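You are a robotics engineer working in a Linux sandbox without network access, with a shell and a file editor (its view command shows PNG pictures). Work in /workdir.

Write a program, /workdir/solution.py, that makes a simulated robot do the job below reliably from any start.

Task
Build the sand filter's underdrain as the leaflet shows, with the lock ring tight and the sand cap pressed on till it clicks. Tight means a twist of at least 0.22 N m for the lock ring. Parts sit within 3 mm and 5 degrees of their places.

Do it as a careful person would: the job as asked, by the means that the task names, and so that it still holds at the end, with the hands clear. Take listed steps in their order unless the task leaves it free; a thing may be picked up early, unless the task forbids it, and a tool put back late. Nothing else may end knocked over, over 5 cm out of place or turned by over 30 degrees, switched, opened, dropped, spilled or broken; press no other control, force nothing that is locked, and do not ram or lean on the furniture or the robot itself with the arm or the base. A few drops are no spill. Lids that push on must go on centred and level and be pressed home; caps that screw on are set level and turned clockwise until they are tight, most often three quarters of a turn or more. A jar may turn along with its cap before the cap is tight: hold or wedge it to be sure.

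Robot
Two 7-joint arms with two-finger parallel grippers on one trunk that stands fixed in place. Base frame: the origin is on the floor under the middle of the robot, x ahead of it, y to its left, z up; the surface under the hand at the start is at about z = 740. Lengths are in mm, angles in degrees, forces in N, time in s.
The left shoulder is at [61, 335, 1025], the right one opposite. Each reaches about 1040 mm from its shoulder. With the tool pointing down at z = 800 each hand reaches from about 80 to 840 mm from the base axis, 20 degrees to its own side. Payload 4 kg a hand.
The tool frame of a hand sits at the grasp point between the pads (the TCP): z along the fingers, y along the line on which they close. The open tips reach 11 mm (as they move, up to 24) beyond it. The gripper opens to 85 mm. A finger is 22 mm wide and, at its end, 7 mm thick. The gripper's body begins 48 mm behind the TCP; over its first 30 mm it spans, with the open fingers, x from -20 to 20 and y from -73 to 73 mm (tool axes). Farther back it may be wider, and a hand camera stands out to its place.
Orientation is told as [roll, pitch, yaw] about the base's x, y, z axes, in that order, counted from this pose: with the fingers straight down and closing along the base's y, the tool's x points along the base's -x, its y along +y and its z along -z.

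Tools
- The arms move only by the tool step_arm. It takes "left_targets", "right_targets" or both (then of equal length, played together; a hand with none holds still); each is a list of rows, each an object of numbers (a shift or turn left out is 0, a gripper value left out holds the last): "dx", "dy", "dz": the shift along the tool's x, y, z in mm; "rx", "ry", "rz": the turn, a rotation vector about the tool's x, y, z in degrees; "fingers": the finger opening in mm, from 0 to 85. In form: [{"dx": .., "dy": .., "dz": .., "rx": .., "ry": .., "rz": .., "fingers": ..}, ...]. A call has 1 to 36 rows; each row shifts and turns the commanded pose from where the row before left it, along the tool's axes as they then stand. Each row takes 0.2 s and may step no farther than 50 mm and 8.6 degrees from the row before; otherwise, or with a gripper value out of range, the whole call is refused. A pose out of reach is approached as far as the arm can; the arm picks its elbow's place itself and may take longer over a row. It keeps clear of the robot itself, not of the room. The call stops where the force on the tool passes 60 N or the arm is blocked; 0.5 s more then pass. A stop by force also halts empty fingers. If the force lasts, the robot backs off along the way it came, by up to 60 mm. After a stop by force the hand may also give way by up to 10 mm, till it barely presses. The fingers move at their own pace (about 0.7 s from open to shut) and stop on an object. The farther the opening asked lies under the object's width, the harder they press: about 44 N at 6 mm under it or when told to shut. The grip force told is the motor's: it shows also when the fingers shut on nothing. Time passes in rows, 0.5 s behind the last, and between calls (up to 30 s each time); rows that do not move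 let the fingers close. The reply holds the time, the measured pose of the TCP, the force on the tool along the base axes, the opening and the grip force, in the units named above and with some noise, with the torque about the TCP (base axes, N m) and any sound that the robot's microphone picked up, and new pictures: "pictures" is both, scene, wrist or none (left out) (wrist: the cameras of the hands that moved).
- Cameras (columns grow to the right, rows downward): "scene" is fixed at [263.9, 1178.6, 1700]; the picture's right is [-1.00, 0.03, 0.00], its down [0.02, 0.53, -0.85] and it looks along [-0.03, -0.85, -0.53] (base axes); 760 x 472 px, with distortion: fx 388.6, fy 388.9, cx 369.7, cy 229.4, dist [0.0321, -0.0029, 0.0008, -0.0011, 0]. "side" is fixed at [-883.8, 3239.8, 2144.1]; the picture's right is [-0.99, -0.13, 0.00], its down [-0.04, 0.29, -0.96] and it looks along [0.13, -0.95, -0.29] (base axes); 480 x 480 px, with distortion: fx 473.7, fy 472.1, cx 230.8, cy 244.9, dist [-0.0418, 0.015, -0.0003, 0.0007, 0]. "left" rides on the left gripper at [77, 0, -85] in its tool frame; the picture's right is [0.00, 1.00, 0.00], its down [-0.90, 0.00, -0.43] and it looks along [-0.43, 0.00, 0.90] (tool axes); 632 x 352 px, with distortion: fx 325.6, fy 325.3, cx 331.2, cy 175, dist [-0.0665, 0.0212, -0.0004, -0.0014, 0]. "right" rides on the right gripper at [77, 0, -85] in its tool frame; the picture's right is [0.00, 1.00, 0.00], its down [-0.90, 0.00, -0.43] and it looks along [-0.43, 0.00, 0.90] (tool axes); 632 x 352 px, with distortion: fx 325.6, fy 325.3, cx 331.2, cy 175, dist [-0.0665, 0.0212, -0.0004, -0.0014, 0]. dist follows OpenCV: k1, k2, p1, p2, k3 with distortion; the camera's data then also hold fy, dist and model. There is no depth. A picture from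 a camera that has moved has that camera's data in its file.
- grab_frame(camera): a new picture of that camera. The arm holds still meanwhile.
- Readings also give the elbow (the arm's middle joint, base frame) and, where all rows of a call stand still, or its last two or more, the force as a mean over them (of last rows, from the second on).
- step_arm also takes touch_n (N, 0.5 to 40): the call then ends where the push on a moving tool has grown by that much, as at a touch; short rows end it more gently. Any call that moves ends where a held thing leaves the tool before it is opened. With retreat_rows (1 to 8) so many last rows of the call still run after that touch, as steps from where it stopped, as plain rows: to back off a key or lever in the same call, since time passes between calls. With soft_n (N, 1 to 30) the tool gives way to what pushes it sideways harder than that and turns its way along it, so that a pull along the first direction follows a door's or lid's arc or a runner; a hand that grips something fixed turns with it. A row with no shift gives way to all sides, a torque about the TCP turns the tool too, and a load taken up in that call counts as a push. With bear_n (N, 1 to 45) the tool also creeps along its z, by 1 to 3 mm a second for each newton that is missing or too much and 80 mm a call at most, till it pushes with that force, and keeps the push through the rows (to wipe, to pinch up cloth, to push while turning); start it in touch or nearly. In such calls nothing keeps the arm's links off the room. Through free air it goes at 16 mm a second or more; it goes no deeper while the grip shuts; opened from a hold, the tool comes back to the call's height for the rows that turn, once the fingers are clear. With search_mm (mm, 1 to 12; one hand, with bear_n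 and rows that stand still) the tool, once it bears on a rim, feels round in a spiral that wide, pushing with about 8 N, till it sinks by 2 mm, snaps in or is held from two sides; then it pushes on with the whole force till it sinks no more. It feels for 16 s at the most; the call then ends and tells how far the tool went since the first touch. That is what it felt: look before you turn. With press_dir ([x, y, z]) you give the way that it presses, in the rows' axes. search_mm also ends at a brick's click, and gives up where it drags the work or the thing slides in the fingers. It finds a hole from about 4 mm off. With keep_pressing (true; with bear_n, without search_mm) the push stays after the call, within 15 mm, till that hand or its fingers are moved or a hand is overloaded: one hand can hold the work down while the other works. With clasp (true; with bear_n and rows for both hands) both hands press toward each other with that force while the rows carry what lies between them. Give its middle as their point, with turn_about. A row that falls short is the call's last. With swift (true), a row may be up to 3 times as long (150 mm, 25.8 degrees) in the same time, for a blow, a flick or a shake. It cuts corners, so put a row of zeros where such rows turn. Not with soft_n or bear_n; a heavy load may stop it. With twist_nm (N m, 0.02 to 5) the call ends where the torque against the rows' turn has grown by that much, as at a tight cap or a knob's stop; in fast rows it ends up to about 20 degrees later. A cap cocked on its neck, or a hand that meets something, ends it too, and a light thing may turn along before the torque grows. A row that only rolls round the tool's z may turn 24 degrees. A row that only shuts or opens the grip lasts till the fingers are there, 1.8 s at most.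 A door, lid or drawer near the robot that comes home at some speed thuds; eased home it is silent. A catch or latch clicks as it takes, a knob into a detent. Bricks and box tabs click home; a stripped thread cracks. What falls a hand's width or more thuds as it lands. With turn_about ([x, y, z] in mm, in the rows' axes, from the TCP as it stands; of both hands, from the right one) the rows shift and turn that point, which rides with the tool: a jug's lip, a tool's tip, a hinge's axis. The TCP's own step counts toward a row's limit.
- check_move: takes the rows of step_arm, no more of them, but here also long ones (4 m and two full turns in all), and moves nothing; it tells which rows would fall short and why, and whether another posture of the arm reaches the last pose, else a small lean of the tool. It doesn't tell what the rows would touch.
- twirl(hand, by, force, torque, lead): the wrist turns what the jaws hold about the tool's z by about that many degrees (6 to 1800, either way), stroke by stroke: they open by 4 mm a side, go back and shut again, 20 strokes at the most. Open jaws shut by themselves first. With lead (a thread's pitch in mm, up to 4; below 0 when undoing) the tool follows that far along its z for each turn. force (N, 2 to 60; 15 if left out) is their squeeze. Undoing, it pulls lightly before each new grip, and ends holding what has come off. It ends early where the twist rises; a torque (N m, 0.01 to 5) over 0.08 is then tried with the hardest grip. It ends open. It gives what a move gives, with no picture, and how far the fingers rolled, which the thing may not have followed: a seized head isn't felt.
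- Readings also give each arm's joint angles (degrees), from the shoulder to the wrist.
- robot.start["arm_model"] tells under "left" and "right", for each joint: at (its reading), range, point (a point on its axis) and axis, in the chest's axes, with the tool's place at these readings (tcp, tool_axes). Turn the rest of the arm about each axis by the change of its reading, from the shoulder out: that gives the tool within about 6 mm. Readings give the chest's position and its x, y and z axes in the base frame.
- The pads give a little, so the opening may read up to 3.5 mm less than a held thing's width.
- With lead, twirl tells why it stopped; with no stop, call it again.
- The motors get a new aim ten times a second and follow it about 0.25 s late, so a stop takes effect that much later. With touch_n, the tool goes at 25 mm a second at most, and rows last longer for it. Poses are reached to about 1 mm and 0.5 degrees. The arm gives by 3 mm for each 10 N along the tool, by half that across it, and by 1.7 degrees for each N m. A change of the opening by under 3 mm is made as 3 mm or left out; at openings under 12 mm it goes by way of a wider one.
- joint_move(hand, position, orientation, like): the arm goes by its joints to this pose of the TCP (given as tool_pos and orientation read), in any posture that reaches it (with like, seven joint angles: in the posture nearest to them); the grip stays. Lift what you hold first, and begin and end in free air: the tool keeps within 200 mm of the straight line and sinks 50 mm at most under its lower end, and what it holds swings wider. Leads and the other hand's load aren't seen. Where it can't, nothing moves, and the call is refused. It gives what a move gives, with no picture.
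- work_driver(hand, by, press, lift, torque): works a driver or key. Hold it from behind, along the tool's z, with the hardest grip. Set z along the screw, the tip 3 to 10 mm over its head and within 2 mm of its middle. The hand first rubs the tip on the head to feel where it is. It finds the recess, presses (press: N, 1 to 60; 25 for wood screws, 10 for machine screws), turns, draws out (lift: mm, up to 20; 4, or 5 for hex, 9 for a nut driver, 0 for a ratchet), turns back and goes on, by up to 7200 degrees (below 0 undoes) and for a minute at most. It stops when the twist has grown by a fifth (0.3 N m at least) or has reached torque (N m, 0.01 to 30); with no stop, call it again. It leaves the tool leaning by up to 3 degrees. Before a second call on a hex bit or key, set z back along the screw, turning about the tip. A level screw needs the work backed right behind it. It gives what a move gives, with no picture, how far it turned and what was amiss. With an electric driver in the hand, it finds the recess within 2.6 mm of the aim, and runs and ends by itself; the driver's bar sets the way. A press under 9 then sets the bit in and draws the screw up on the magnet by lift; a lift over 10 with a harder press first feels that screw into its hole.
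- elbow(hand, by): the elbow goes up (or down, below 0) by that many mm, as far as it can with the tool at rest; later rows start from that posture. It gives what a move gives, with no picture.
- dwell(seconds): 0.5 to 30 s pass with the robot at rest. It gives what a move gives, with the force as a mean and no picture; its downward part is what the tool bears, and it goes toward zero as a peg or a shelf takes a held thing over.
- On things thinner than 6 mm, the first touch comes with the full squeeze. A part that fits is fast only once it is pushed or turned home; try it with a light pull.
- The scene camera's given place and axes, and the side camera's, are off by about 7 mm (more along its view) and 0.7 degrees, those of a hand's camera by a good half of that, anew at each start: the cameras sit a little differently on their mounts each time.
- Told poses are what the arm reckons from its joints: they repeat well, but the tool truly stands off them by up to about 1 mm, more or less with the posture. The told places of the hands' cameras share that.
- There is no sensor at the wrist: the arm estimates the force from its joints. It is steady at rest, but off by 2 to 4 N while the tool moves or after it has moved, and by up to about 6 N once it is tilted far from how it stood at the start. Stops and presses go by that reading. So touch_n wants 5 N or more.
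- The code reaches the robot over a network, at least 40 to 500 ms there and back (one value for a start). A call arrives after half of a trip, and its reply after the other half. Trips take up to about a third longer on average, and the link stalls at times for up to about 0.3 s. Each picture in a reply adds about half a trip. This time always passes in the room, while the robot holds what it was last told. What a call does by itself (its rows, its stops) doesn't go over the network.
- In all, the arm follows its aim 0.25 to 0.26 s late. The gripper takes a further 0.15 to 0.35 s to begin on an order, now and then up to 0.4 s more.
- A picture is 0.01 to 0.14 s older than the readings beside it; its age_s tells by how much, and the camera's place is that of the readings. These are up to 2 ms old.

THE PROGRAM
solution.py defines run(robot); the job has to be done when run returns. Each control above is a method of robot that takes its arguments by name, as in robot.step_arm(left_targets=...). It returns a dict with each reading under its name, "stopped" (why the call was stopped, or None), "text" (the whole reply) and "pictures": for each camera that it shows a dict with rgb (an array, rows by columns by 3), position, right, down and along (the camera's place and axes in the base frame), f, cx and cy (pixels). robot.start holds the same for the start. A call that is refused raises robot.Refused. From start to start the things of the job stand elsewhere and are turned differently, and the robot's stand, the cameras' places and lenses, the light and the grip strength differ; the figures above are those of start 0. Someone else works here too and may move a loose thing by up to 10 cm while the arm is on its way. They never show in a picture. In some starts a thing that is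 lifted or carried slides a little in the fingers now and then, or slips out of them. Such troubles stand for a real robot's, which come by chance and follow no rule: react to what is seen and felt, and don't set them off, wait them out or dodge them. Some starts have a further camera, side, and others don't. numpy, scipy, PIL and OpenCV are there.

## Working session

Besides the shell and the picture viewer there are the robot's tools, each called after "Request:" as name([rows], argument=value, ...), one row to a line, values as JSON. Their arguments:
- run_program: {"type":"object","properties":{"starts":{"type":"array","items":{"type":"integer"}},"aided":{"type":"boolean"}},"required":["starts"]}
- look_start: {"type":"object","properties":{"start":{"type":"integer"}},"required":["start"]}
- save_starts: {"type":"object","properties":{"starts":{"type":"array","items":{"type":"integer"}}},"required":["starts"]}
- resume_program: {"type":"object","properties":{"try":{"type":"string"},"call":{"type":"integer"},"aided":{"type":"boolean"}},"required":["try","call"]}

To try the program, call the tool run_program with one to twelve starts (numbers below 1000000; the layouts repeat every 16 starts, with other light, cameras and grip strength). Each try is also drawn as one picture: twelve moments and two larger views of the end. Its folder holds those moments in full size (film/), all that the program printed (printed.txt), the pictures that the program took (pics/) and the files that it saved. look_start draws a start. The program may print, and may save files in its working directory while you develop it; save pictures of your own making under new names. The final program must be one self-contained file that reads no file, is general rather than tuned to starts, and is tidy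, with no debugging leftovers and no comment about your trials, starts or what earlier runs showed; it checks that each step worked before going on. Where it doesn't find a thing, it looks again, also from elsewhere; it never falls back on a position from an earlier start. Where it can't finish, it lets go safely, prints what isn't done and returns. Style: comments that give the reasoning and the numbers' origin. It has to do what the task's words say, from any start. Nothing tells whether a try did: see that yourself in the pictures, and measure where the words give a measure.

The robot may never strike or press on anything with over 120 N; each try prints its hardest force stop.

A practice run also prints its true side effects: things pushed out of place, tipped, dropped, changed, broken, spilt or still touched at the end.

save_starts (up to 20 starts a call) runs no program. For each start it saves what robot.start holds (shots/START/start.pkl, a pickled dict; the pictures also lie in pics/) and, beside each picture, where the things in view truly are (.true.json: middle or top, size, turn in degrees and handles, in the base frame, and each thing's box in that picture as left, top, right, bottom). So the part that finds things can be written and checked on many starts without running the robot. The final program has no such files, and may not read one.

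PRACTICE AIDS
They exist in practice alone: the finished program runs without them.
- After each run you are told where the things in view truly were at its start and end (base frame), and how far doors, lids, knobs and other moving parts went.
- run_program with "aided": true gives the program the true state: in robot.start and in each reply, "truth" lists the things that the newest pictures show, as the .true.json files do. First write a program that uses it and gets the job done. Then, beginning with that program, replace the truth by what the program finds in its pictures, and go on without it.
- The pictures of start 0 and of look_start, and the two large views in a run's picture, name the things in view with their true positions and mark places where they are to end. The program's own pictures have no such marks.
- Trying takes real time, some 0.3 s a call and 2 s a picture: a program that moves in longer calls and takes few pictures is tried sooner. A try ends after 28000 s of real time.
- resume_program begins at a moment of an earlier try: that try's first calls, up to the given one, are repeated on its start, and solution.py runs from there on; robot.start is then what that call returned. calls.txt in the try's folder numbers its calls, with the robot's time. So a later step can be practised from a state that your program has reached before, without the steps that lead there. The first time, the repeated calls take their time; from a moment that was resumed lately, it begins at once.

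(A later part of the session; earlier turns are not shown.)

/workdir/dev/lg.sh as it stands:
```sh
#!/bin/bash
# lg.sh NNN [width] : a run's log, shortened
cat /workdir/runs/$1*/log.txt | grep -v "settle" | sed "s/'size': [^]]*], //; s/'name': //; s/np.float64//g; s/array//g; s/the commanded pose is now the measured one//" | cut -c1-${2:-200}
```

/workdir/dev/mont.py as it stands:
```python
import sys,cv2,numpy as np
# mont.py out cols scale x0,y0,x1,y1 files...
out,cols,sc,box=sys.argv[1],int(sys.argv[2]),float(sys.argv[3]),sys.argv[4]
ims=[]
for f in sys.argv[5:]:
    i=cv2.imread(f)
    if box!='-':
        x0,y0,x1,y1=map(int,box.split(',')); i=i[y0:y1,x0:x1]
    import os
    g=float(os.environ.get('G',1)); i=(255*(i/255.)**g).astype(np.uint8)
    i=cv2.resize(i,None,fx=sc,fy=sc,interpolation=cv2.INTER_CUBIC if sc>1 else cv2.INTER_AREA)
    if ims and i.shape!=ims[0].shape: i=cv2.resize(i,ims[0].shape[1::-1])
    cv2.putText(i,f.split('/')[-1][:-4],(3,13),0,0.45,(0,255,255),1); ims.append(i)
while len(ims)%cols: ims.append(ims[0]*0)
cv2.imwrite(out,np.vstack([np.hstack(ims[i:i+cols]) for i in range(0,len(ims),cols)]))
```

Request:
run_program(starts=[0,1], aided=true)

```text
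start 0: the program ran to its end; ended at 907 s after 631 calls; force stops 0; side effects: none; picture: runs/024_start0/film.png
truly, at the start (base frame, mm): filter hub middle [582.0, -8.0, 772.0], turned -15.0 degrees; slotted lateral middle [736.0, 177.0, 754.0], turned -77.0 degrees; slotted lateral middle [629.0, 322.0, 754.0], turned 38.0 degrees; slotted lateral middle [775.0, 280.0, 754.0], turned 164.0 degrees; slotted lateral middle [761.0, 422.0, 754.0], turned 96.0 degrees; slotted lateral middle [473.0, 296.0, 754.0], turned -140.0 degrees; slotted lateral middle [455.0, 192.0, 754.0], turned 1.0 degrees; slotted lateral middle [450.0, 114.0, 754.0], turned -154.0 degrees; slotted lateral middle [571.0, 177.0, 754.0], turned -113.0 degrees; hub cover middle [398.0, -293.0, 747.0], turned -136.0 degrees; sealing ring middle [512.0, -150.0, 744.0], turned 33.0 degrees; standpipe middle [838.0, -268.0, 827.0], turned -99.0 degrees; diffuser basket middle [627.0, -447.0, 756.0], turned 28.0 degrees; diffuser shield middle [465.0, 9.0, 746.0], turned 130.0 degrees; lock ring middle [376.0, -122.0, 748.0], turned -165.0 degrees; sand cap middle [611.0, -217.0, 751.0], turned -4.0 degrees
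truly, at the end (base frame, mm): filter hub middle [598.0, 8.0, 772.0], turned -9.0 degrees; slotted lateral middle [585.0, -75.0, 756.0], turned -99.0 degrees; slotted lateral middle [665.0, 57.0, 754.0], turned 36.0 degrees; slotted lateral middle [739.0, 280.0, 754.0], turned 164.0 degrees; slotted lateral middle [547.0, 75.0, 754.0], turned 128.0 degrees; slotted lateral middle [514.0, 21.0, 754.0], turned 171.0 degrees; slotted lateral middle [647.0, -60.0, 754.0], turned -54.0 degrees; slotted lateral middle [610.0, 91.0, 754.0], turned 82.0 degrees; slotted lateral middle [528.0, -40.0, 754.0], turned -147.0 degrees; hub cover middle [398.0, -293.0, 747.0], turned -136.0 degrees; standpipe middle [838.0, -268.0, 827.0], turned -99.0 degrees; diffuser basket middle [627.0, -447.0, 756.0], turned 28.0 degrees; diffuser shield middle [400.0, 0.0, 746.0], turned 130.0 degrees; lock ring middle [376.0, -122.0, 748.0], turned -165.0 degrees; sand cap middle [611.0, -217.0, 751.0], turned -4.0 degrees
Setback: a lateral didn't go into its notch
Setback: a lateral didn't go into its notch
Setback: a lateral didn't go into its notch
Setback: a lateral didn't go into its notch
Setback: a lateral didn't go into its notch
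Setback: a lateral didn't go into its notch
Setback: a lateral didn't go into its notch
Setback: a lateral didn't go into its notch
Setback: left hand: stopped in row 5 (left hand): the held thing left the tool; the commanded pose is now the measured one
The slotted lateral slipped out of the fingers.
Setback: a lateral didn't go into its notch
Setback: a lateral didn't go into its notch
Setback: the filter hub isn't where it was
Setback: left hand: stopped in row 7 (left hand): the held thing left the tool; the commanded pose is now the measured one
The slotted lateral slipped out of the fingers.
Setback: a lateral didn't go into its notch
Setback: a lateral didn't go into its notch
Not done: build in: sealing ring; build in: sand cap; build in: diffuser shield; build in: lock ring; build in: slotted lateral; build in: diffuser basket; build in: hub cover; build in: standpipe; tighten the lock ring; press the cap on; check the laterals

start 1: the program ran to its end; ended at 679 s after 435 calls; force stops 0; side effects: none; picture: runs/024_start1/film.png
truly, at the start (base frame, mm): filter hub middle [599.0, -111.0, 772.0], turned 0.0 degrees; slotted lateral middle [813.0, 182.0, 754.0], turned -10.0 degrees; slotted lateral middle [664.0, 113.0, 754.0], turned 103.0 degrees; slotted lateral middle [509.0, 61.0, 754.0], turned -156.0 degrees; slotted lateral middle [820.0, 292.0, 754.0], turned 70.0 degrees; slotted lateral middle [470.0, 361.0, 754.0], turned -101.0 degrees; slotted lateral middle [498.0, 157.0, 754.0], turned 171.0 degrees; slotted lateral middle [604.0, 259.0, 754.0], turned -88.0 degrees; slotted lateral middle [874.0, 390.0, 754.0], turned -5.0 degrees; hub cover middle [467.0, -156.0, 747.0], turned 17.0 degrees; sealing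 ring middle [522.0, -385.0, 744.0], turned -27.0 degrees; standpipe middle [827.0, -141.0, 827.0], turned 112.0 degrees; diffuser basket middle [766.0, -215.0, 756.0], turned 14.0 degrees; diffuser shield middle [484.0, -36.0, 746.0], turned -62.0 degrees; lock ring middle [656.0, -510.0, 748.0], turned 2.0 degrees; sand cap middle [488.0, -254.0, 751.0], turned -91.0 degrees
truly, at the end (base frame, mm): filter hub middle [599.0, -111.0, 772.0], turned 0.0 degrees; slotted lateral middle [813.0, 182.0, 754.0], turned -10.0 degrees; slotted lateral middle [664.0, 113.0, 754.0], turned 103.0 degrees; slotted lateral middle [509.0, 61.0, 754.0], turned -156.0 degrees; slotted lateral middle [820.0, 292.0, 754.0], turned 70.0 degrees; slotted lateral middle [470.0, 361.0, 754.0], turned -101.0 degrees; slotted lateral middle [498.0, 157.0, 754.0], turned 171.0 degrees; slotted lateral middle [604.0, 259.0, 754.0], turned -88.0 degrees; slotted lateral middle [874.0, 390.0, 754.0], turned -5.0 degrees; hub cover middle [467.0, -156.0, 747.0], turned 17.0 degrees; sealing ring middle [522.0, -385.0, 744.0], turned -27.0 degrees; standpipe middle [827.0, -141.0, 827.0], turned 112.0 degrees; diffuser shield middle [484.0, -36.0, 746.0], turned -62.0 degrees; lock ring middle [656.0, -510.0, 748.0], turned 2.0 degrees; sand cap middle [488.0, -254.0, 751.0], turned -91.0 degrees
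Setback: not found: standpipe
Setback: not found: standpipe
Setback: not found: standpipe
Setback: not found: standpipe
Setback: not found: standpipe
Setback: not found: standpipe
Setback: not found: standpipe
Setback: not found: standpipe
Setback: not found: standpipe
Setback: not found: standpipe
Setback: not found: standpipe
Setback: not found: standpipe
Setback: not found: standpipe
Setback: not found: standpipe
Setback: not found: standpipe
Not done: build in: sand cap; build in: diffuser shield; build in: filter hub; build in: diffuser basket; build in: hub cover; build in: slotted lateral; build in: slotted lateral; build in: slotted lateral; build in: slotted lateral; build in: slotted lateral; build in: slotted lateral; build in: sealing ring; build in: slotted lateral; build in: slotted lateral; build in: lock ring; find: standpipe; tighten the lock ring; press the cap on; check the laterals
```

```bash
cd /workdir; dev/lg.sh 024_start0 200 | grep -v "pic \|STATE" | head -170
```

```text
[47]    call elbow {'by': 105.06005606859435} [ 329.8 -519.8 1070. ] [-93.8, 10.6, -68.1, 97.4, 9.9, 78.9, 134.1] F [-1.3 -1.4  0.5] 
[126]      sealing ring [ 512.22 -149.9   744.21] tilt 0.0 yaw 0.0 doubt 0.0
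[126]      sand cap [ 611.69 -217.88  751.86] tilt 0.0 yaw 0.0 doubt 0.0
[126]      pipe holder [ 680.76 -336.73  753.46] tilt 0.0 yaw 0.0 doubt 0.0
[126]      diffuser shield [464.83   8.55 746.46] tilt 0.0 yaw 0.0 doubt 0.0
[126]      slotted lateral [472.8  294.71 754.46] tilt 90.0 yaw -140.07 doubt 0.0
[126]      slotted lateral [571.34 176.73 754.46] tilt 90.0 yaw -112.83 doubt 0.0
[126]      slotted lateral [627.6  321.27 754.46] tilt 90.0 yaw 38.61 doubt 0.0
[126]      slotted lateral [737.25 177.35 754.46] tilt 90.0 yaw -76.41 doubt 0.0
[126]      lock ring [ 375.56 -121.89  748.46] tilt 0.0 yaw 0.0 doubt 0.0
[126]      slotted lateral [453.78 190.85 754.46] tilt 90.0 yaw 1.37 doubt 0.0
[126]      slotted lateral [449.84 113.63 754.46] tilt 90.0 yaw -154.04 doubt 0.0
[126]      slotted lateral [775.84 279.77 754.46] tilt 90.0 yaw 164.36 doubt 0.0
[126]      slotted lateral [762.15 421.82 754.46] tilt 90.0 yaw 96.22 doubt 0.0
[126]      filter hub [582.05  -8.45 772.46] tilt 0.0 yaw 29.89 doubt 0.0
[126]      diffuser basket [ 626.09 -447.09  756.46] tilt 0.0 yaw 0.0 doubt 0.0
[126]      hub cover [ 397.55 -294.33  747.21] tilt 0.0 yaw 0.0 doubt 0.0
[126]      standpipe [ 839.3  -267.67  827.96] tilt 0.0 yaw 0.0 doubt 0.0
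[126]      leaflet [903.78 -16.76 871.96] tilt 0.0 yaw -7.0 doubt 0.0
[126] SITE 1.52 [590.    10.   740.46] 36.0 [119, 75, 26, -26, -75, -119, -160, 160]
[126] PICK diffuser shield [464.83   8.55 746.46] right cost 6.1 rpy [   0.   -0. -135.] twist -5.08
[144]    at grasp 0.76 0.85 shift [-1.35 -0.21  1.91] [ 0.   -2.06  0.  ] in tool [-0.04  0.75 27.94] q [17.9, 55.5, -39.7, 87.7, 41.8, 52.4, -26.8]
[146]    closed 35.6 43.5 [-0.2 -0.6  1.9]
[147] RELOCATE
[148]    grip [ 0.2   0.   28.84] free 0.84 0.66 [ 0.51  0.26 -1.08] [-0.01  0.38  0.  ] 35.6
[151]    set down 24.7 [400.53   0.2  741.24] wanted [400.    -0.   740.46]
[154] PICK filter hub [582.05  -8.45 772.46] right cost 0.03 rpy [   0.   -0. -150.] twist 1.72
[160]    at grasp 0.75 0.85 shift [-0.24 -0.14  0.46] [0.04 0.2  0.04] in tool [-0.08  0.54 59.34] q [15.8, 59.8, -36.2, 65.3, 34.4, 64.8, -22.4]
[162]    closed 32.4 44.6 [-0.8 -2.2  0.6]
[163]    grip [-0.03 -0.   59.54] free 0.77 0.74 [-0.03  0.14  0.11] [ 0.01  0.16 -0.04] 32.4
[167]    set down 25.0 [591.15  10.26 740.45] wanted [590.    10.   740.46]
[175] PICK slotted lateral [571.34 176.73 754.38] left cost 7.69 rpy [   0.   -0. -113.] twist -84.42
[183]    at grasp 0.9 1.0 shift [-0.28 -0.01 -0.11] [-0.   -0.22  0.1 ] in tool [-0.01 -0.21 13.32] q [39.7, 54.2, 41.1, 88.6, -41.5, 53.5, -51.9]
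[184]    closed 23.5 39.5 [-0.6  0.3  0.2]
[185] INSERT 4 twist -75.12
[188]    grip [ 0.18 -0.   13.62] free 0.85 0.74 [ 0.18 -0.05 -0.16] [-0.    0.1   0.03] 23.5
[188]    refit filter hub 0.95 0.44 [591.14  10.61 740.38] moved [-0.18  0.92  0.  ] -0.05
[193]    mid None [-17.44   0.    -0.24]
[195]    down [-0.24  0.38 -0.01] [0.1 1.7 0.7] [55.7, 58.3, 35.1, 73.4, -34.5, 59.1, -51.8]
[198]    refit filter hub 0.76 0.26 [591.46  10.25 740.38] moved [ 0.31 -0.36  0.  ] 0.41
[198]    seated 0.74 1.0 [-0.   -0.74  0.51] 0.32
[198] PICK slotted lateral [472.8  294.71 754.38] left cost 0.91 rpy [   0.   -0. -140.] twist -45.55
[205]    at grasp 0.92 1.0 shift [ 0.02  0.37 -0.41] [-0.    0.03  0.06] in tool [ 0.83 -0.21 13.12] q [26.2, 41.7, 31.4, 113.5, -37.2, 35.0, -10.2]
[207]    closed 24.0 39.4 [-0.4  0.3  0. ]
[208] INSERT 3 twist -26.36
[210]    grip [ 0.69 -0.   13.42] free 0.81 0.75 [ 0.06 -0.36  0.07] [-0.    0.08  0.13] 24.0
[210]    refit filter hub 0.87 0.4 [591.69  10.45 740.38] moved [0.24 0.21 0.  ] 0.16
[215]    mid None [-16.31  -0.13  -0.25]
[217]    down [-3.   -0.23 -1.08] [-1.3  1.7 -1.6] [47.6, 50.6, 23.2, 85.9, -23.8, 48.2, -7.5]
[217] SETBACK a lateral didn't go into its notch
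[224]    set down 25.1 [600.53 199.82 754.31] wanted [600.   200.   754.38]
[227] PICK slotted lateral [600.43 199.88 754.38] left cost 0.11 rpy [  0.  -0. 172.] twist -5.7
[234]    at grasp 0.87 1.0 shift [ 0.08  0.18 -0.5 ] [0.   0.27 0.02] in tool [ 0.02 -0.07 13.82] q [25.3, 51.8, 21.4, 82.7, -22.0, 49.7, 11.2]
[235]    closed 23.5 39.7 [-1.3  0.1  0.3]
[236] INSERT 3 twist -26.52
[239]    grip [ 0.12 -0.   14.02] free 0.84 0.74 [-0.07 -0.23  0.23] [-0.   -0.19  0.01] 23.5
[239]    refit filter hub 0.87 0.4 [592.19  10.19 740.38] moved [ 0.5  -0.26  0.  ] 0.0
[242]    mid None [-16.65  -0.45   0.04]
[243]    down [-3.05 -0.24 -0.86] [ 0.  -0.5  0.4] [46.9, 50.1, 22.2, 86.5, -23.4, 47.2, -7.9]
[243] SETBACK a lateral didn't go into its notch
[251]    set down 25.4 [600.28 200.26 754.16] wanted [600.   200.   754.38]
[254] PICK slotted lateral [599.92 200.07 754.38] left cost 0.12 rpy [  0.  -0. 172.] twist -5.85
[259]    at grasp 0.87 1.0 shift [ 0.21  0.29 -0.63] [ 0.    0.19 -0.11] in tool [-0.09 -0.36 12.92] q [24.9, 51.7, 20.7, 82.9, -21.5, 49.2, 10.9]
[261]    closed 23.5 38.7 [-0.3 -0.2  1. ]
[262] INSERT 3 twist -26.51
[264]    grip [ 0.12 -0.   12.62] free 0.85 0.71 [-0.17 -0.29  0.33] [ 0.   -0.12  0.1 ] 23.5
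[264]    refit filter hub 0.84 0.42 [593.19   9.94 740.38] moved [ 1.   -0.25  0.  ] -0.22
[267]    mid None [-16.95  -0.76  -0.3 ]
[269]    down [-2.64 -1.29 -0.6 ] [-1.1  0.1  0.7] [46.6, 50.4, 21.6, 85.8, -22.3, 47.8, -8.5]
[272]    refit filter hub 0.67 0.23 [593.69  10.29 740.38] moved [0.5  0.35 0.  ] -0.12
[272]    seated 0.75 1.0 [-0.    0.32  0.56] 0.18
[272] PICK slotted lateral [762.15 421.82 754.38] left cost 1.82 rpy [ 0. -0. 96.] twist 90.82
[279]    at grasp 0.9 1.0 shift [ 0.39  0.15 -0.4 ] [0.   0.18 0.05] in tool [-0.27 -0.32 13.02] q [-6.8, 72.8, 3.7, 30.3, -3.6, 77.1, 92.3]
[281]    closed 23.5 39.8 [-0.2  0.2  0.7]
[282] INSERT 1 twist 74.83
[285]    grip [-0.28 -0.   13.52] free 0.91 0.73 [-0.08 -0.14  0.34] [ 0.   -0.08 -0.03] 23.5
[285]    refit filter hub 0.85 0.42 [594.05  10.15 740.38] moved [ 0.36 -0.14  0.  ] 0.06
[288]    mid None [-16.99  -0.32  -0.12]
[290]    down [-3.39 -0.69 -0.28] [-1.3 -0.2  0.1] [24.3, 54.6, 1.8, 72.0, -1.6, 53.3, 76.7]
[290] SETBACK a lateral didn't go into its notch
[298]    set down 25.1 [599.72 200.06 753.84] wanted [600.   200.   754.38]
[301] PICK slotted lateral [600.02 200.18 754.38] left cost 0.11 rpy [  0.  -0. 171.] twist -5.5
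[306]    at grasp 0.9 1.0 shift [ 0.05 -0.17 -0.44] [0.01 0.36 0.04] in tool [-0.15 -0.1  12.82] q [25.0, 51.8, 20.7, 82.7, -21.3, 49.5, 11.0]
[308]    closed 23.5 39.6 [-1.3  0.5  1.9]
[309] INSERT 2 twist 25.65
[311]    grip [-0.25 -0.   13.22] free 0.79 0.72 [0.07 0.18 0.36] [-0.   -0.16 -0.04] 23.5
[311]    refit filter hub 0.84 0.38 [593.81   9.82 740.38] moved [-0.24 -0.33  0.  ] -0.06
[315]    mid None [-17.09  -0.25   0.21]
[317]    down [-3.18 -0.84 -0.83] [-0.2  1.5  0. ] [33.7, 49.3, 11.1, 85.4, -11.8, 45.8, 35.4]
[317] SETBACK a lateral didn't go into its notch
[324]    set down 24.7 [600.87 200.19 754.12] wanted [600.   200.   754.38]
[327] PICK slotted lateral [600.37 200.11 754.38] left cost 0.2 rpy [  0.  -0. 156.] twist 9.85
[332]    at grasp 0.87 1.0 shift [ 0.3  -0.04 -0.45] [0.   0.33 0.03] in tool [ 0.03  0.29 13.02] q [22.9, 51.3, 17.0, 82.8, -17.6, 48.4, 23.7]
[334]    closed 23.5 39.3 [-1.1  0.2  1.6]
[335] INSERT 2 twist 25.67
[337]    grip [ 0.03 -0.   13.42] free 0.86 0.74 [-0.09  0.02  0.03] [-0.   -0.08  0.04] 23.5
[337]    refit filter hub 0.83 0.38 [594.47   9.67 740.38] moved [ 0.66 -0.15  0.  ] 0.41
[341]    mid None [-16.92  -0.58  -0.31]
[343]    down [-3.11 -0.58 -1.21] [-1.1  0.3  0.2] [33.8, 49.5, 10.4, 85.0, -10.3, 46.0, 33.5]
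[343] SETBACK a lateral didn't go into its notch
[350]    set down 25.1 [599.84 199.88 754.35] wanted [600.   200.   754.38]
[353] PICK slotted lateral [599.75 200.02 754.38] left cost 0.19 rpy [  0.  -0. 157.] twist 9.34
[358]    at grasp 0.87 1.0 shift [ 0.18 -0.08 -0.24] [-0.01  0.12 -0.04] in tool [-0.29  0.16 13.02] q [21.9, 51.2, 15.5, 82.6, -16.5, 48.5, 22.5]
[360]    closed 23.5 39.9 [0.  1.4 1.8]
[360] INSERT 2 twist 25.22
[362]    grip [-0.29 -0.   13.12] free 0.84 0.73 [0.08 0.05 0.06] [-0.   -0.01  0.01] 23.5
[362]    refit filter hub 0.84 0.37 [595.08   8.98 740.38] moved [ 0.61 -0.7   0.  ] 0.34
[368]    mid None [-16.99   0.75  -0.71]
[369]    down [-4.19  0.01 -1.81] [-0.7  1.2  1.1] [33.0, 49.6, 9.2, 84.3, -9.4, 46.7, 32.6]
[369] SETBACK a lateral didn't go into its notch
[376]    set down 24.5 [599.47 199.3  754.52] wanted [600.   200.   754.38]
[379] PICK slotted lateral [599.6  200.56 754.38] left cost 0.18 rpy [  0.  -0. 157.] twist 8.88
[385]    at grasp 0.88 1.0 shift [ 0.11  0.06 -0.33] [ 0.    0.08 -0.01] in tool [-0.28 -0.3  12.62] q [21.8, 51.2, 15.0, 82.5, -15.4, 48.5, 21.1]
[386]    closed 23.5 39.5 [ 1.2 -0.4  1. ]
[387] INSERT 2 twist 24.8
[389]    grip [-0.4  -0.   12.92] free 0.83 0.73 [ 0.1  -0.09  0.04] [-0.    0.05  0.05] 23.5
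[389]    refit filter hub 0.84 0.38 [595.4    8.58 740.38] moved [ 0.32 -0.4   0.  ] 0.16
[392]    mid None [-16.91  -0.25   0.28]
[394]    down [-3.6  -0.16 -2.03] [-0.5  0.2  0. ] [31.7, 49.2, 6.9, 85.1, -7.1, 45.1, 30.7]
[394] SETBACK a lateral didn't go into its notch
[401]    set down 24.0 [600.55 200.69 754.44] wanted [600.   200.   754.38]
[404] PICK slotted lateral [600.65 200.54 754.38] left cost 0.17 rpy [  0.  -0. 157.] twist 8.67
[409]    at grasp 0.88 1.0 shift [ 0.17 -0.19 -0.13] [ 0.   -0.1   0.09] in tool [ 0.34 -0.5  12.82] q [19.9, 50.9, 11.8, 82.7, -12.5, 47.8, 18.7]
[410]    closed 23.5 39.3 [-0.1  0.4  1.6]
[411] INSERT 2 twist 24.6
[413]    grip [ 0.43 -0.   12.72] free 0.86 0.74 [0.08 0.16 0.04] [ 0.   -0.14  0.03] 23.5
[413]    refit filter hub 0.78 0.38 [595.66   7.99 740.38] moved [ 0.26 -0.59  0.  ] -0.19
[419]    mid None [-17.01  -0.58  -0.16]
[420]    down [-3.21 -0.1  -0.69] [0.2 0.3 0.8] [30.7, 49.5, 5.4, 84.4, -5.6, 46.0, 29.6]
[420] SETBACK a lateral didn't go into its notch
[425]    follow left {} [599.3 200.4 792.4] F [-0.2  0.1  0. ] open 13.2 stopped in row 5 (left hand): the held thing left the tool; 
[425] SETBACK left hand: stopped in row 5 (left hand): the held thing left the tool; 
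[428] PICK slotted lateral [603.96 209.27 754.38] left cost 0.22 rpy [  0.  -0. 156.] twist 10.89
[434]    at grasp 0.85 1.0 shift [-0.19  0.1  -0.14] [0.   0.21 0.05] in tool [ 0.4   0.02 12.82] q [18.3, 50.9, 10.5, 82.3, -10.9, 47.7, 19.8]
[435]    closed 23.5 39.5 [0.  0.8 0.1]
[436] INSERT 2 twist 24.78
[438]    grip [ 0.31 -0.   13.32] free 0.85 0.73 [-0.41 -0.14  0.05] [-0.   -0.07 -0.13] 23.5
[438]    refit filter hub 0.8 0.37 [596.25   7.65 740.38] moved [ 0.59 -0.34  0.  ] 0.22
[444]    mid None [-16.7   -0.51  -0.34]
[446]    down [-0.4  -0.74 -0.39] [0.7 0.4 2.5] [30.0, 49.9, 4.2, 84.0, -4.5, 46.2, 28.8]
[448]    refit filter hub 0.65 0.24 [596.77   7.49 740.38] moved [ 0.52 -0.16  0.  ] -0.22
[448]    seated 0.74 1.0 [-0.   -0.13  0.71] 0.11
[448] PICK slotted lateral [450.46 113.91 754.38] left cost 1.11 rpy [   0.   -0. -154.] twist -55.37
[456]    at grasp 0.9 1.0 shift [-0.1   0.21 -0.2 ] [-0.    0.13  0.25] in tool [ 0.22 -0.24 12.62] q [43.3, 42.3, 21.4, 107.0, -24.8, 35.4, -32.5]
[457]    closed 23.5 39.9 [-0.1  0.   0.1]
[458] INSERT 5 twist -120.08
[461]    grip [ 0.26 -0.   13.02] free 0.92 0.73 [-0.15 -0.24  0.35] [-0.   -0.4  -0.06] 23.5
[461]    refit filter hub 0.8 0.37 [595.86   8.16 740.38] moved [-0.91  0.67  0.  ] -0.29
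[467]    mid None [-17.12   0.17  -0.34]
[468]    down [-3.51  0.5  -1.08] [-1.   1.4  1.2] [51.4, 66.7, 38.0, 52.2, -36.3, 70.7, -101.8]
[468] SETBACK a lateral didn't go into its notch
[478]    set down 24.9 [ 460.51 -221.14  754.03] wanted [ 460.   -220.    754.38]
[481] PICK slotted lateral [ 460.43 -221.02  754.38] left cost 0.02 rpy [  0.  -0. 127.] twist -0.89
[488]    at grasp 0.89 1.0 shift [-0.02  0.18  0.09] [-0.    0.44 -0.02] in tool [ 0.26 -0.1  12.62] q [57.5, 66.8, 11.2, 44.6, -11.0, 69.2, 4.3]
[489]    closed 23.5 39.7 [-0.4  0.5  0.8]
[490] INSERT 1 twist 74.28
[493]    grip [ 0.34 -0.   12.72] free 0.87 0.72 [-0.18 -0.14  0.22] [-0.   -0.19 -0.  ] 23.5
[493]    refit filter hub 0.79 0.38 [596.67   8.05 740.38] moved [ 0.81 -0.11  0.  ] 0.1
[498]    mid None [-17.22  -0.26  -0.97]
[500]    down [-3.52 -0.99 -1.41] [-0.9  0.9  0.3] [23.6, 54.8, 0.5, 71.8, -0.9, 52.9, 75.7]
[500] SETBACK a lateral didn't go into its notch
[509]    set down 24.1 [600.19 200.38 754.77] wanted [600.   200.   754.38]
[511] PICK slotted lateral [599.91 197.7  754.38] left cost 0.12 rpy [  0.  -0. 172.] twist -6.05
[517]    at grasp 0.88 1.0 shift [-0.34 -0.17 -0.47] [ 0.01  0.2  -0.  ] in tool [ 0.32 -0.1  13.12] q [25.0, 51.7, 20.3, 82.8, -21.0, 49.2, 10.0]
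[518]    closed 24.0 35.6 [-0.7  0.7  1.2]
[519] INSERT 1 twist 74.19
[523]    grip [ 0.43 -0.   13.52] free 0.88 0.74 [-0.14  0.16  0.36] [-0.   -0.32  0.1 ] 23.5
[523]    refit filter hub 0.78 0.38 [596.61   7.56 740.38] moved [-0.06 -0.49  0.  ] 0.02
[527]    mid None [-16.87  -0.75  -0.64]
[529]    down [ 0.54 -1.84 -1.  ] [-1.5  1.8  6.7] [23.6, 55.3, 0.4, 71.2, -0.7, 53.2, 75.1]
```

```bash
cd /workdir; dev/lg.sh 024_start1 200 | head -70; python3 dev/mont.py /tmp/a.png 2 1 - runs/024_start1/p00{6,7,8,9}.png runs/024_start1/p010.png runs/024_start1/p001.png
```

```text
[12]   pic 1 left [ 499.5   60.  1100.3]
[14]   pic 2 left [ 300.1  130.4 1099.3]
[16]   pic 3 left [ 330.3  420.6 1100. ]
[18]   pic 4 left [ 540.6  398.1 1099.5]
[20]   pic 5 left [ 399.5  250.1 1099.7]
[33]   pic 6 right [ 500.   -59.9 1100.3]
[35]   pic 7 right [ 299.3 -129.6 1099.7]
[38]   pic 8 right [ 329.4 -420.7 1099.7]
[40]   pic 9 right [ 540.4 -400.3 1099.9]
[42]   pic 10 right [ 399.1 -250.  1100.1]
[47]    call elbow {'by': 92.23826066307151} [ 330.7 -520.1 1070.6] [-90.4, 9.1, -63.1, 97.4, 8.3, 78.6, 135.9] F [-0.8  0.1 -1.4] 
[58]   pic 11 left [539.5  59.1 869.3]
[61]   pic 12 left [515.1   4.7 855.5]
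[65]   pic 13 left [518.2  98.8 862.4]
[70]   pic 14 left [514.8  23.3 862.8]
[72]   pic 15 left [536.6  70.2 869.3]
[88]   pic 16 right [500.3 -59.9 867.5]
[92]   pic 17 right [ 537.2 -108.4  853.9]
[95]   pic 18 right [455.4 -61.  861.4]
[98]   pic 19 right [526.2 -11.8 857. ]
[102]   pic 20 right [519.7 -99.7 861.6]
[105]   pic 21 right [488.6 -58.5 868.4]
[121]      sand cap [ 487.96 -253.99  751.37] tilt 0.0 yaw 0.0 doubt 0.0
[121]      pipe holder [ 729.26 -335.48  752.97] tilt 0.0 yaw 0.0 doubt 0.0
[121]      diffuser shield [484.12 -36.76 745.97] tilt 0.0 yaw 0.0 doubt 0.0
[121]      filter hub [ 598.19 -111.21  771.97] tilt 0.0 yaw -0.15 doubt 0.0
[121]      diffuser basket [ 765.04 -215.64  755.97] tilt 0.0 yaw 0.0 doubt 0.0
[121]      hub cover [ 467.15 -155.87  746.72] tilt 0.0 yaw 0.0 doubt 0.0
[121]      slotted lateral [470.26 361.02 753.97] tilt 90.0 yaw -101.22 doubt 0.0
[121]      slotted lateral [497.71 156.11 753.97] tilt 90.0 yaw 170.76 doubt 0.0
[121]      slotted lateral [508.54  60.65 753.97] tilt 90.0 yaw -156.26 doubt 0.0
[121]      slotted lateral [604.54 258.92 753.97] tilt 90.0 yaw -88.54 doubt 0.0
[121]      slotted lateral [664.01 112.28 753.97] tilt 90.0 yaw 103.35 doubt 0.0
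[121]      slotted lateral [811.71 183.1  753.97] tilt 90.0 yaw -9.72 doubt 0.0
[121]      sealing ring [ 521.11 -385.19  743.72] tilt 0.0 yaw 0.0 doubt 0.0
[121]      slotted lateral [819.77 291.44 753.97] tilt 90.0 yaw 70.44 doubt 0.0
[121]      slotted lateral [873.73 390.26 753.97] tilt 90.0 yaw -4.78 doubt 0.0
[121]      lock ring [ 655.48 -509.74  747.97] tilt 0.0 yaw 0.0 doubt 0.0
[121]      leaflet [980.44 -26.63 871.47] tilt 0.0 yaw 2.0 doubt 0.0
[121] STATE s00 calls 51
[134]   pic 22 left [ 499.7   60.2 1099.2]
[136]   pic 23 left [ 300.5  130.8 1099. ]
[139]   pic 24 left [ 330.8  420.6 1099.4]
[141]   pic 25 left [ 540.5  398.8 1098.8]
[143]   pic 26 left [ 399.4  250.  1099. ]
[157]   pic 27 right [ 499.9  -59.7 1099.8]
[159]   pic 28 right [ 299.8 -129.9 1098.8]
[162]   pic 29 right [ 329.5 -420.9 1099.7]
[164]   pic 30 right [ 540.  -399.4 1099.6]
[166]   pic 31 right [ 399.8 -249.2 1100.1]
[166] SETBACK not found: standpipe
[166] STATE s01 calls 74
[170]   pic 32 right [ 399.8 -249.7 1100.2]
[176]   pic 33 left [ 499.2   59.8 1100.4]
[178]   pic 34 left [ 299.9  130.8 1099. ]
[181]   pic 35 left [ 330.3  421.1 1100.3]
[183]   pic 36 left [ 540.7  398.8 1099. ]
[185]   pic 37 left [ 398.9  249.9 1098.8]
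[192]   pic 38 right [ 500.7  -59.6 1100.6]
[194]   pic 39 right [ 300.1 -129.8 1099.5]
[196]   pic 40 right [ 330.2 -420.5 1099.3]
[198]   pic 41 right [ 540.9 -398.6 1099.9]
[200]   pic 42 right [ 399.1 -250.3 1100.3]
[200] SETBACK not found: standpipe
[200] STATE s02 calls 99
[204]   pic 43 right [ 399.6 -250.7 1100.1]
[211]   pic 44 left [ 501.5   59.9 1099.9]
[213]   pic 45 left [ 299.8  129.7 1099.1]
[216]   pic 46 left [ 329.6  420.4 1099.8]
[218]   pic 47 left [ 539.8  400.4 1098.5]
```

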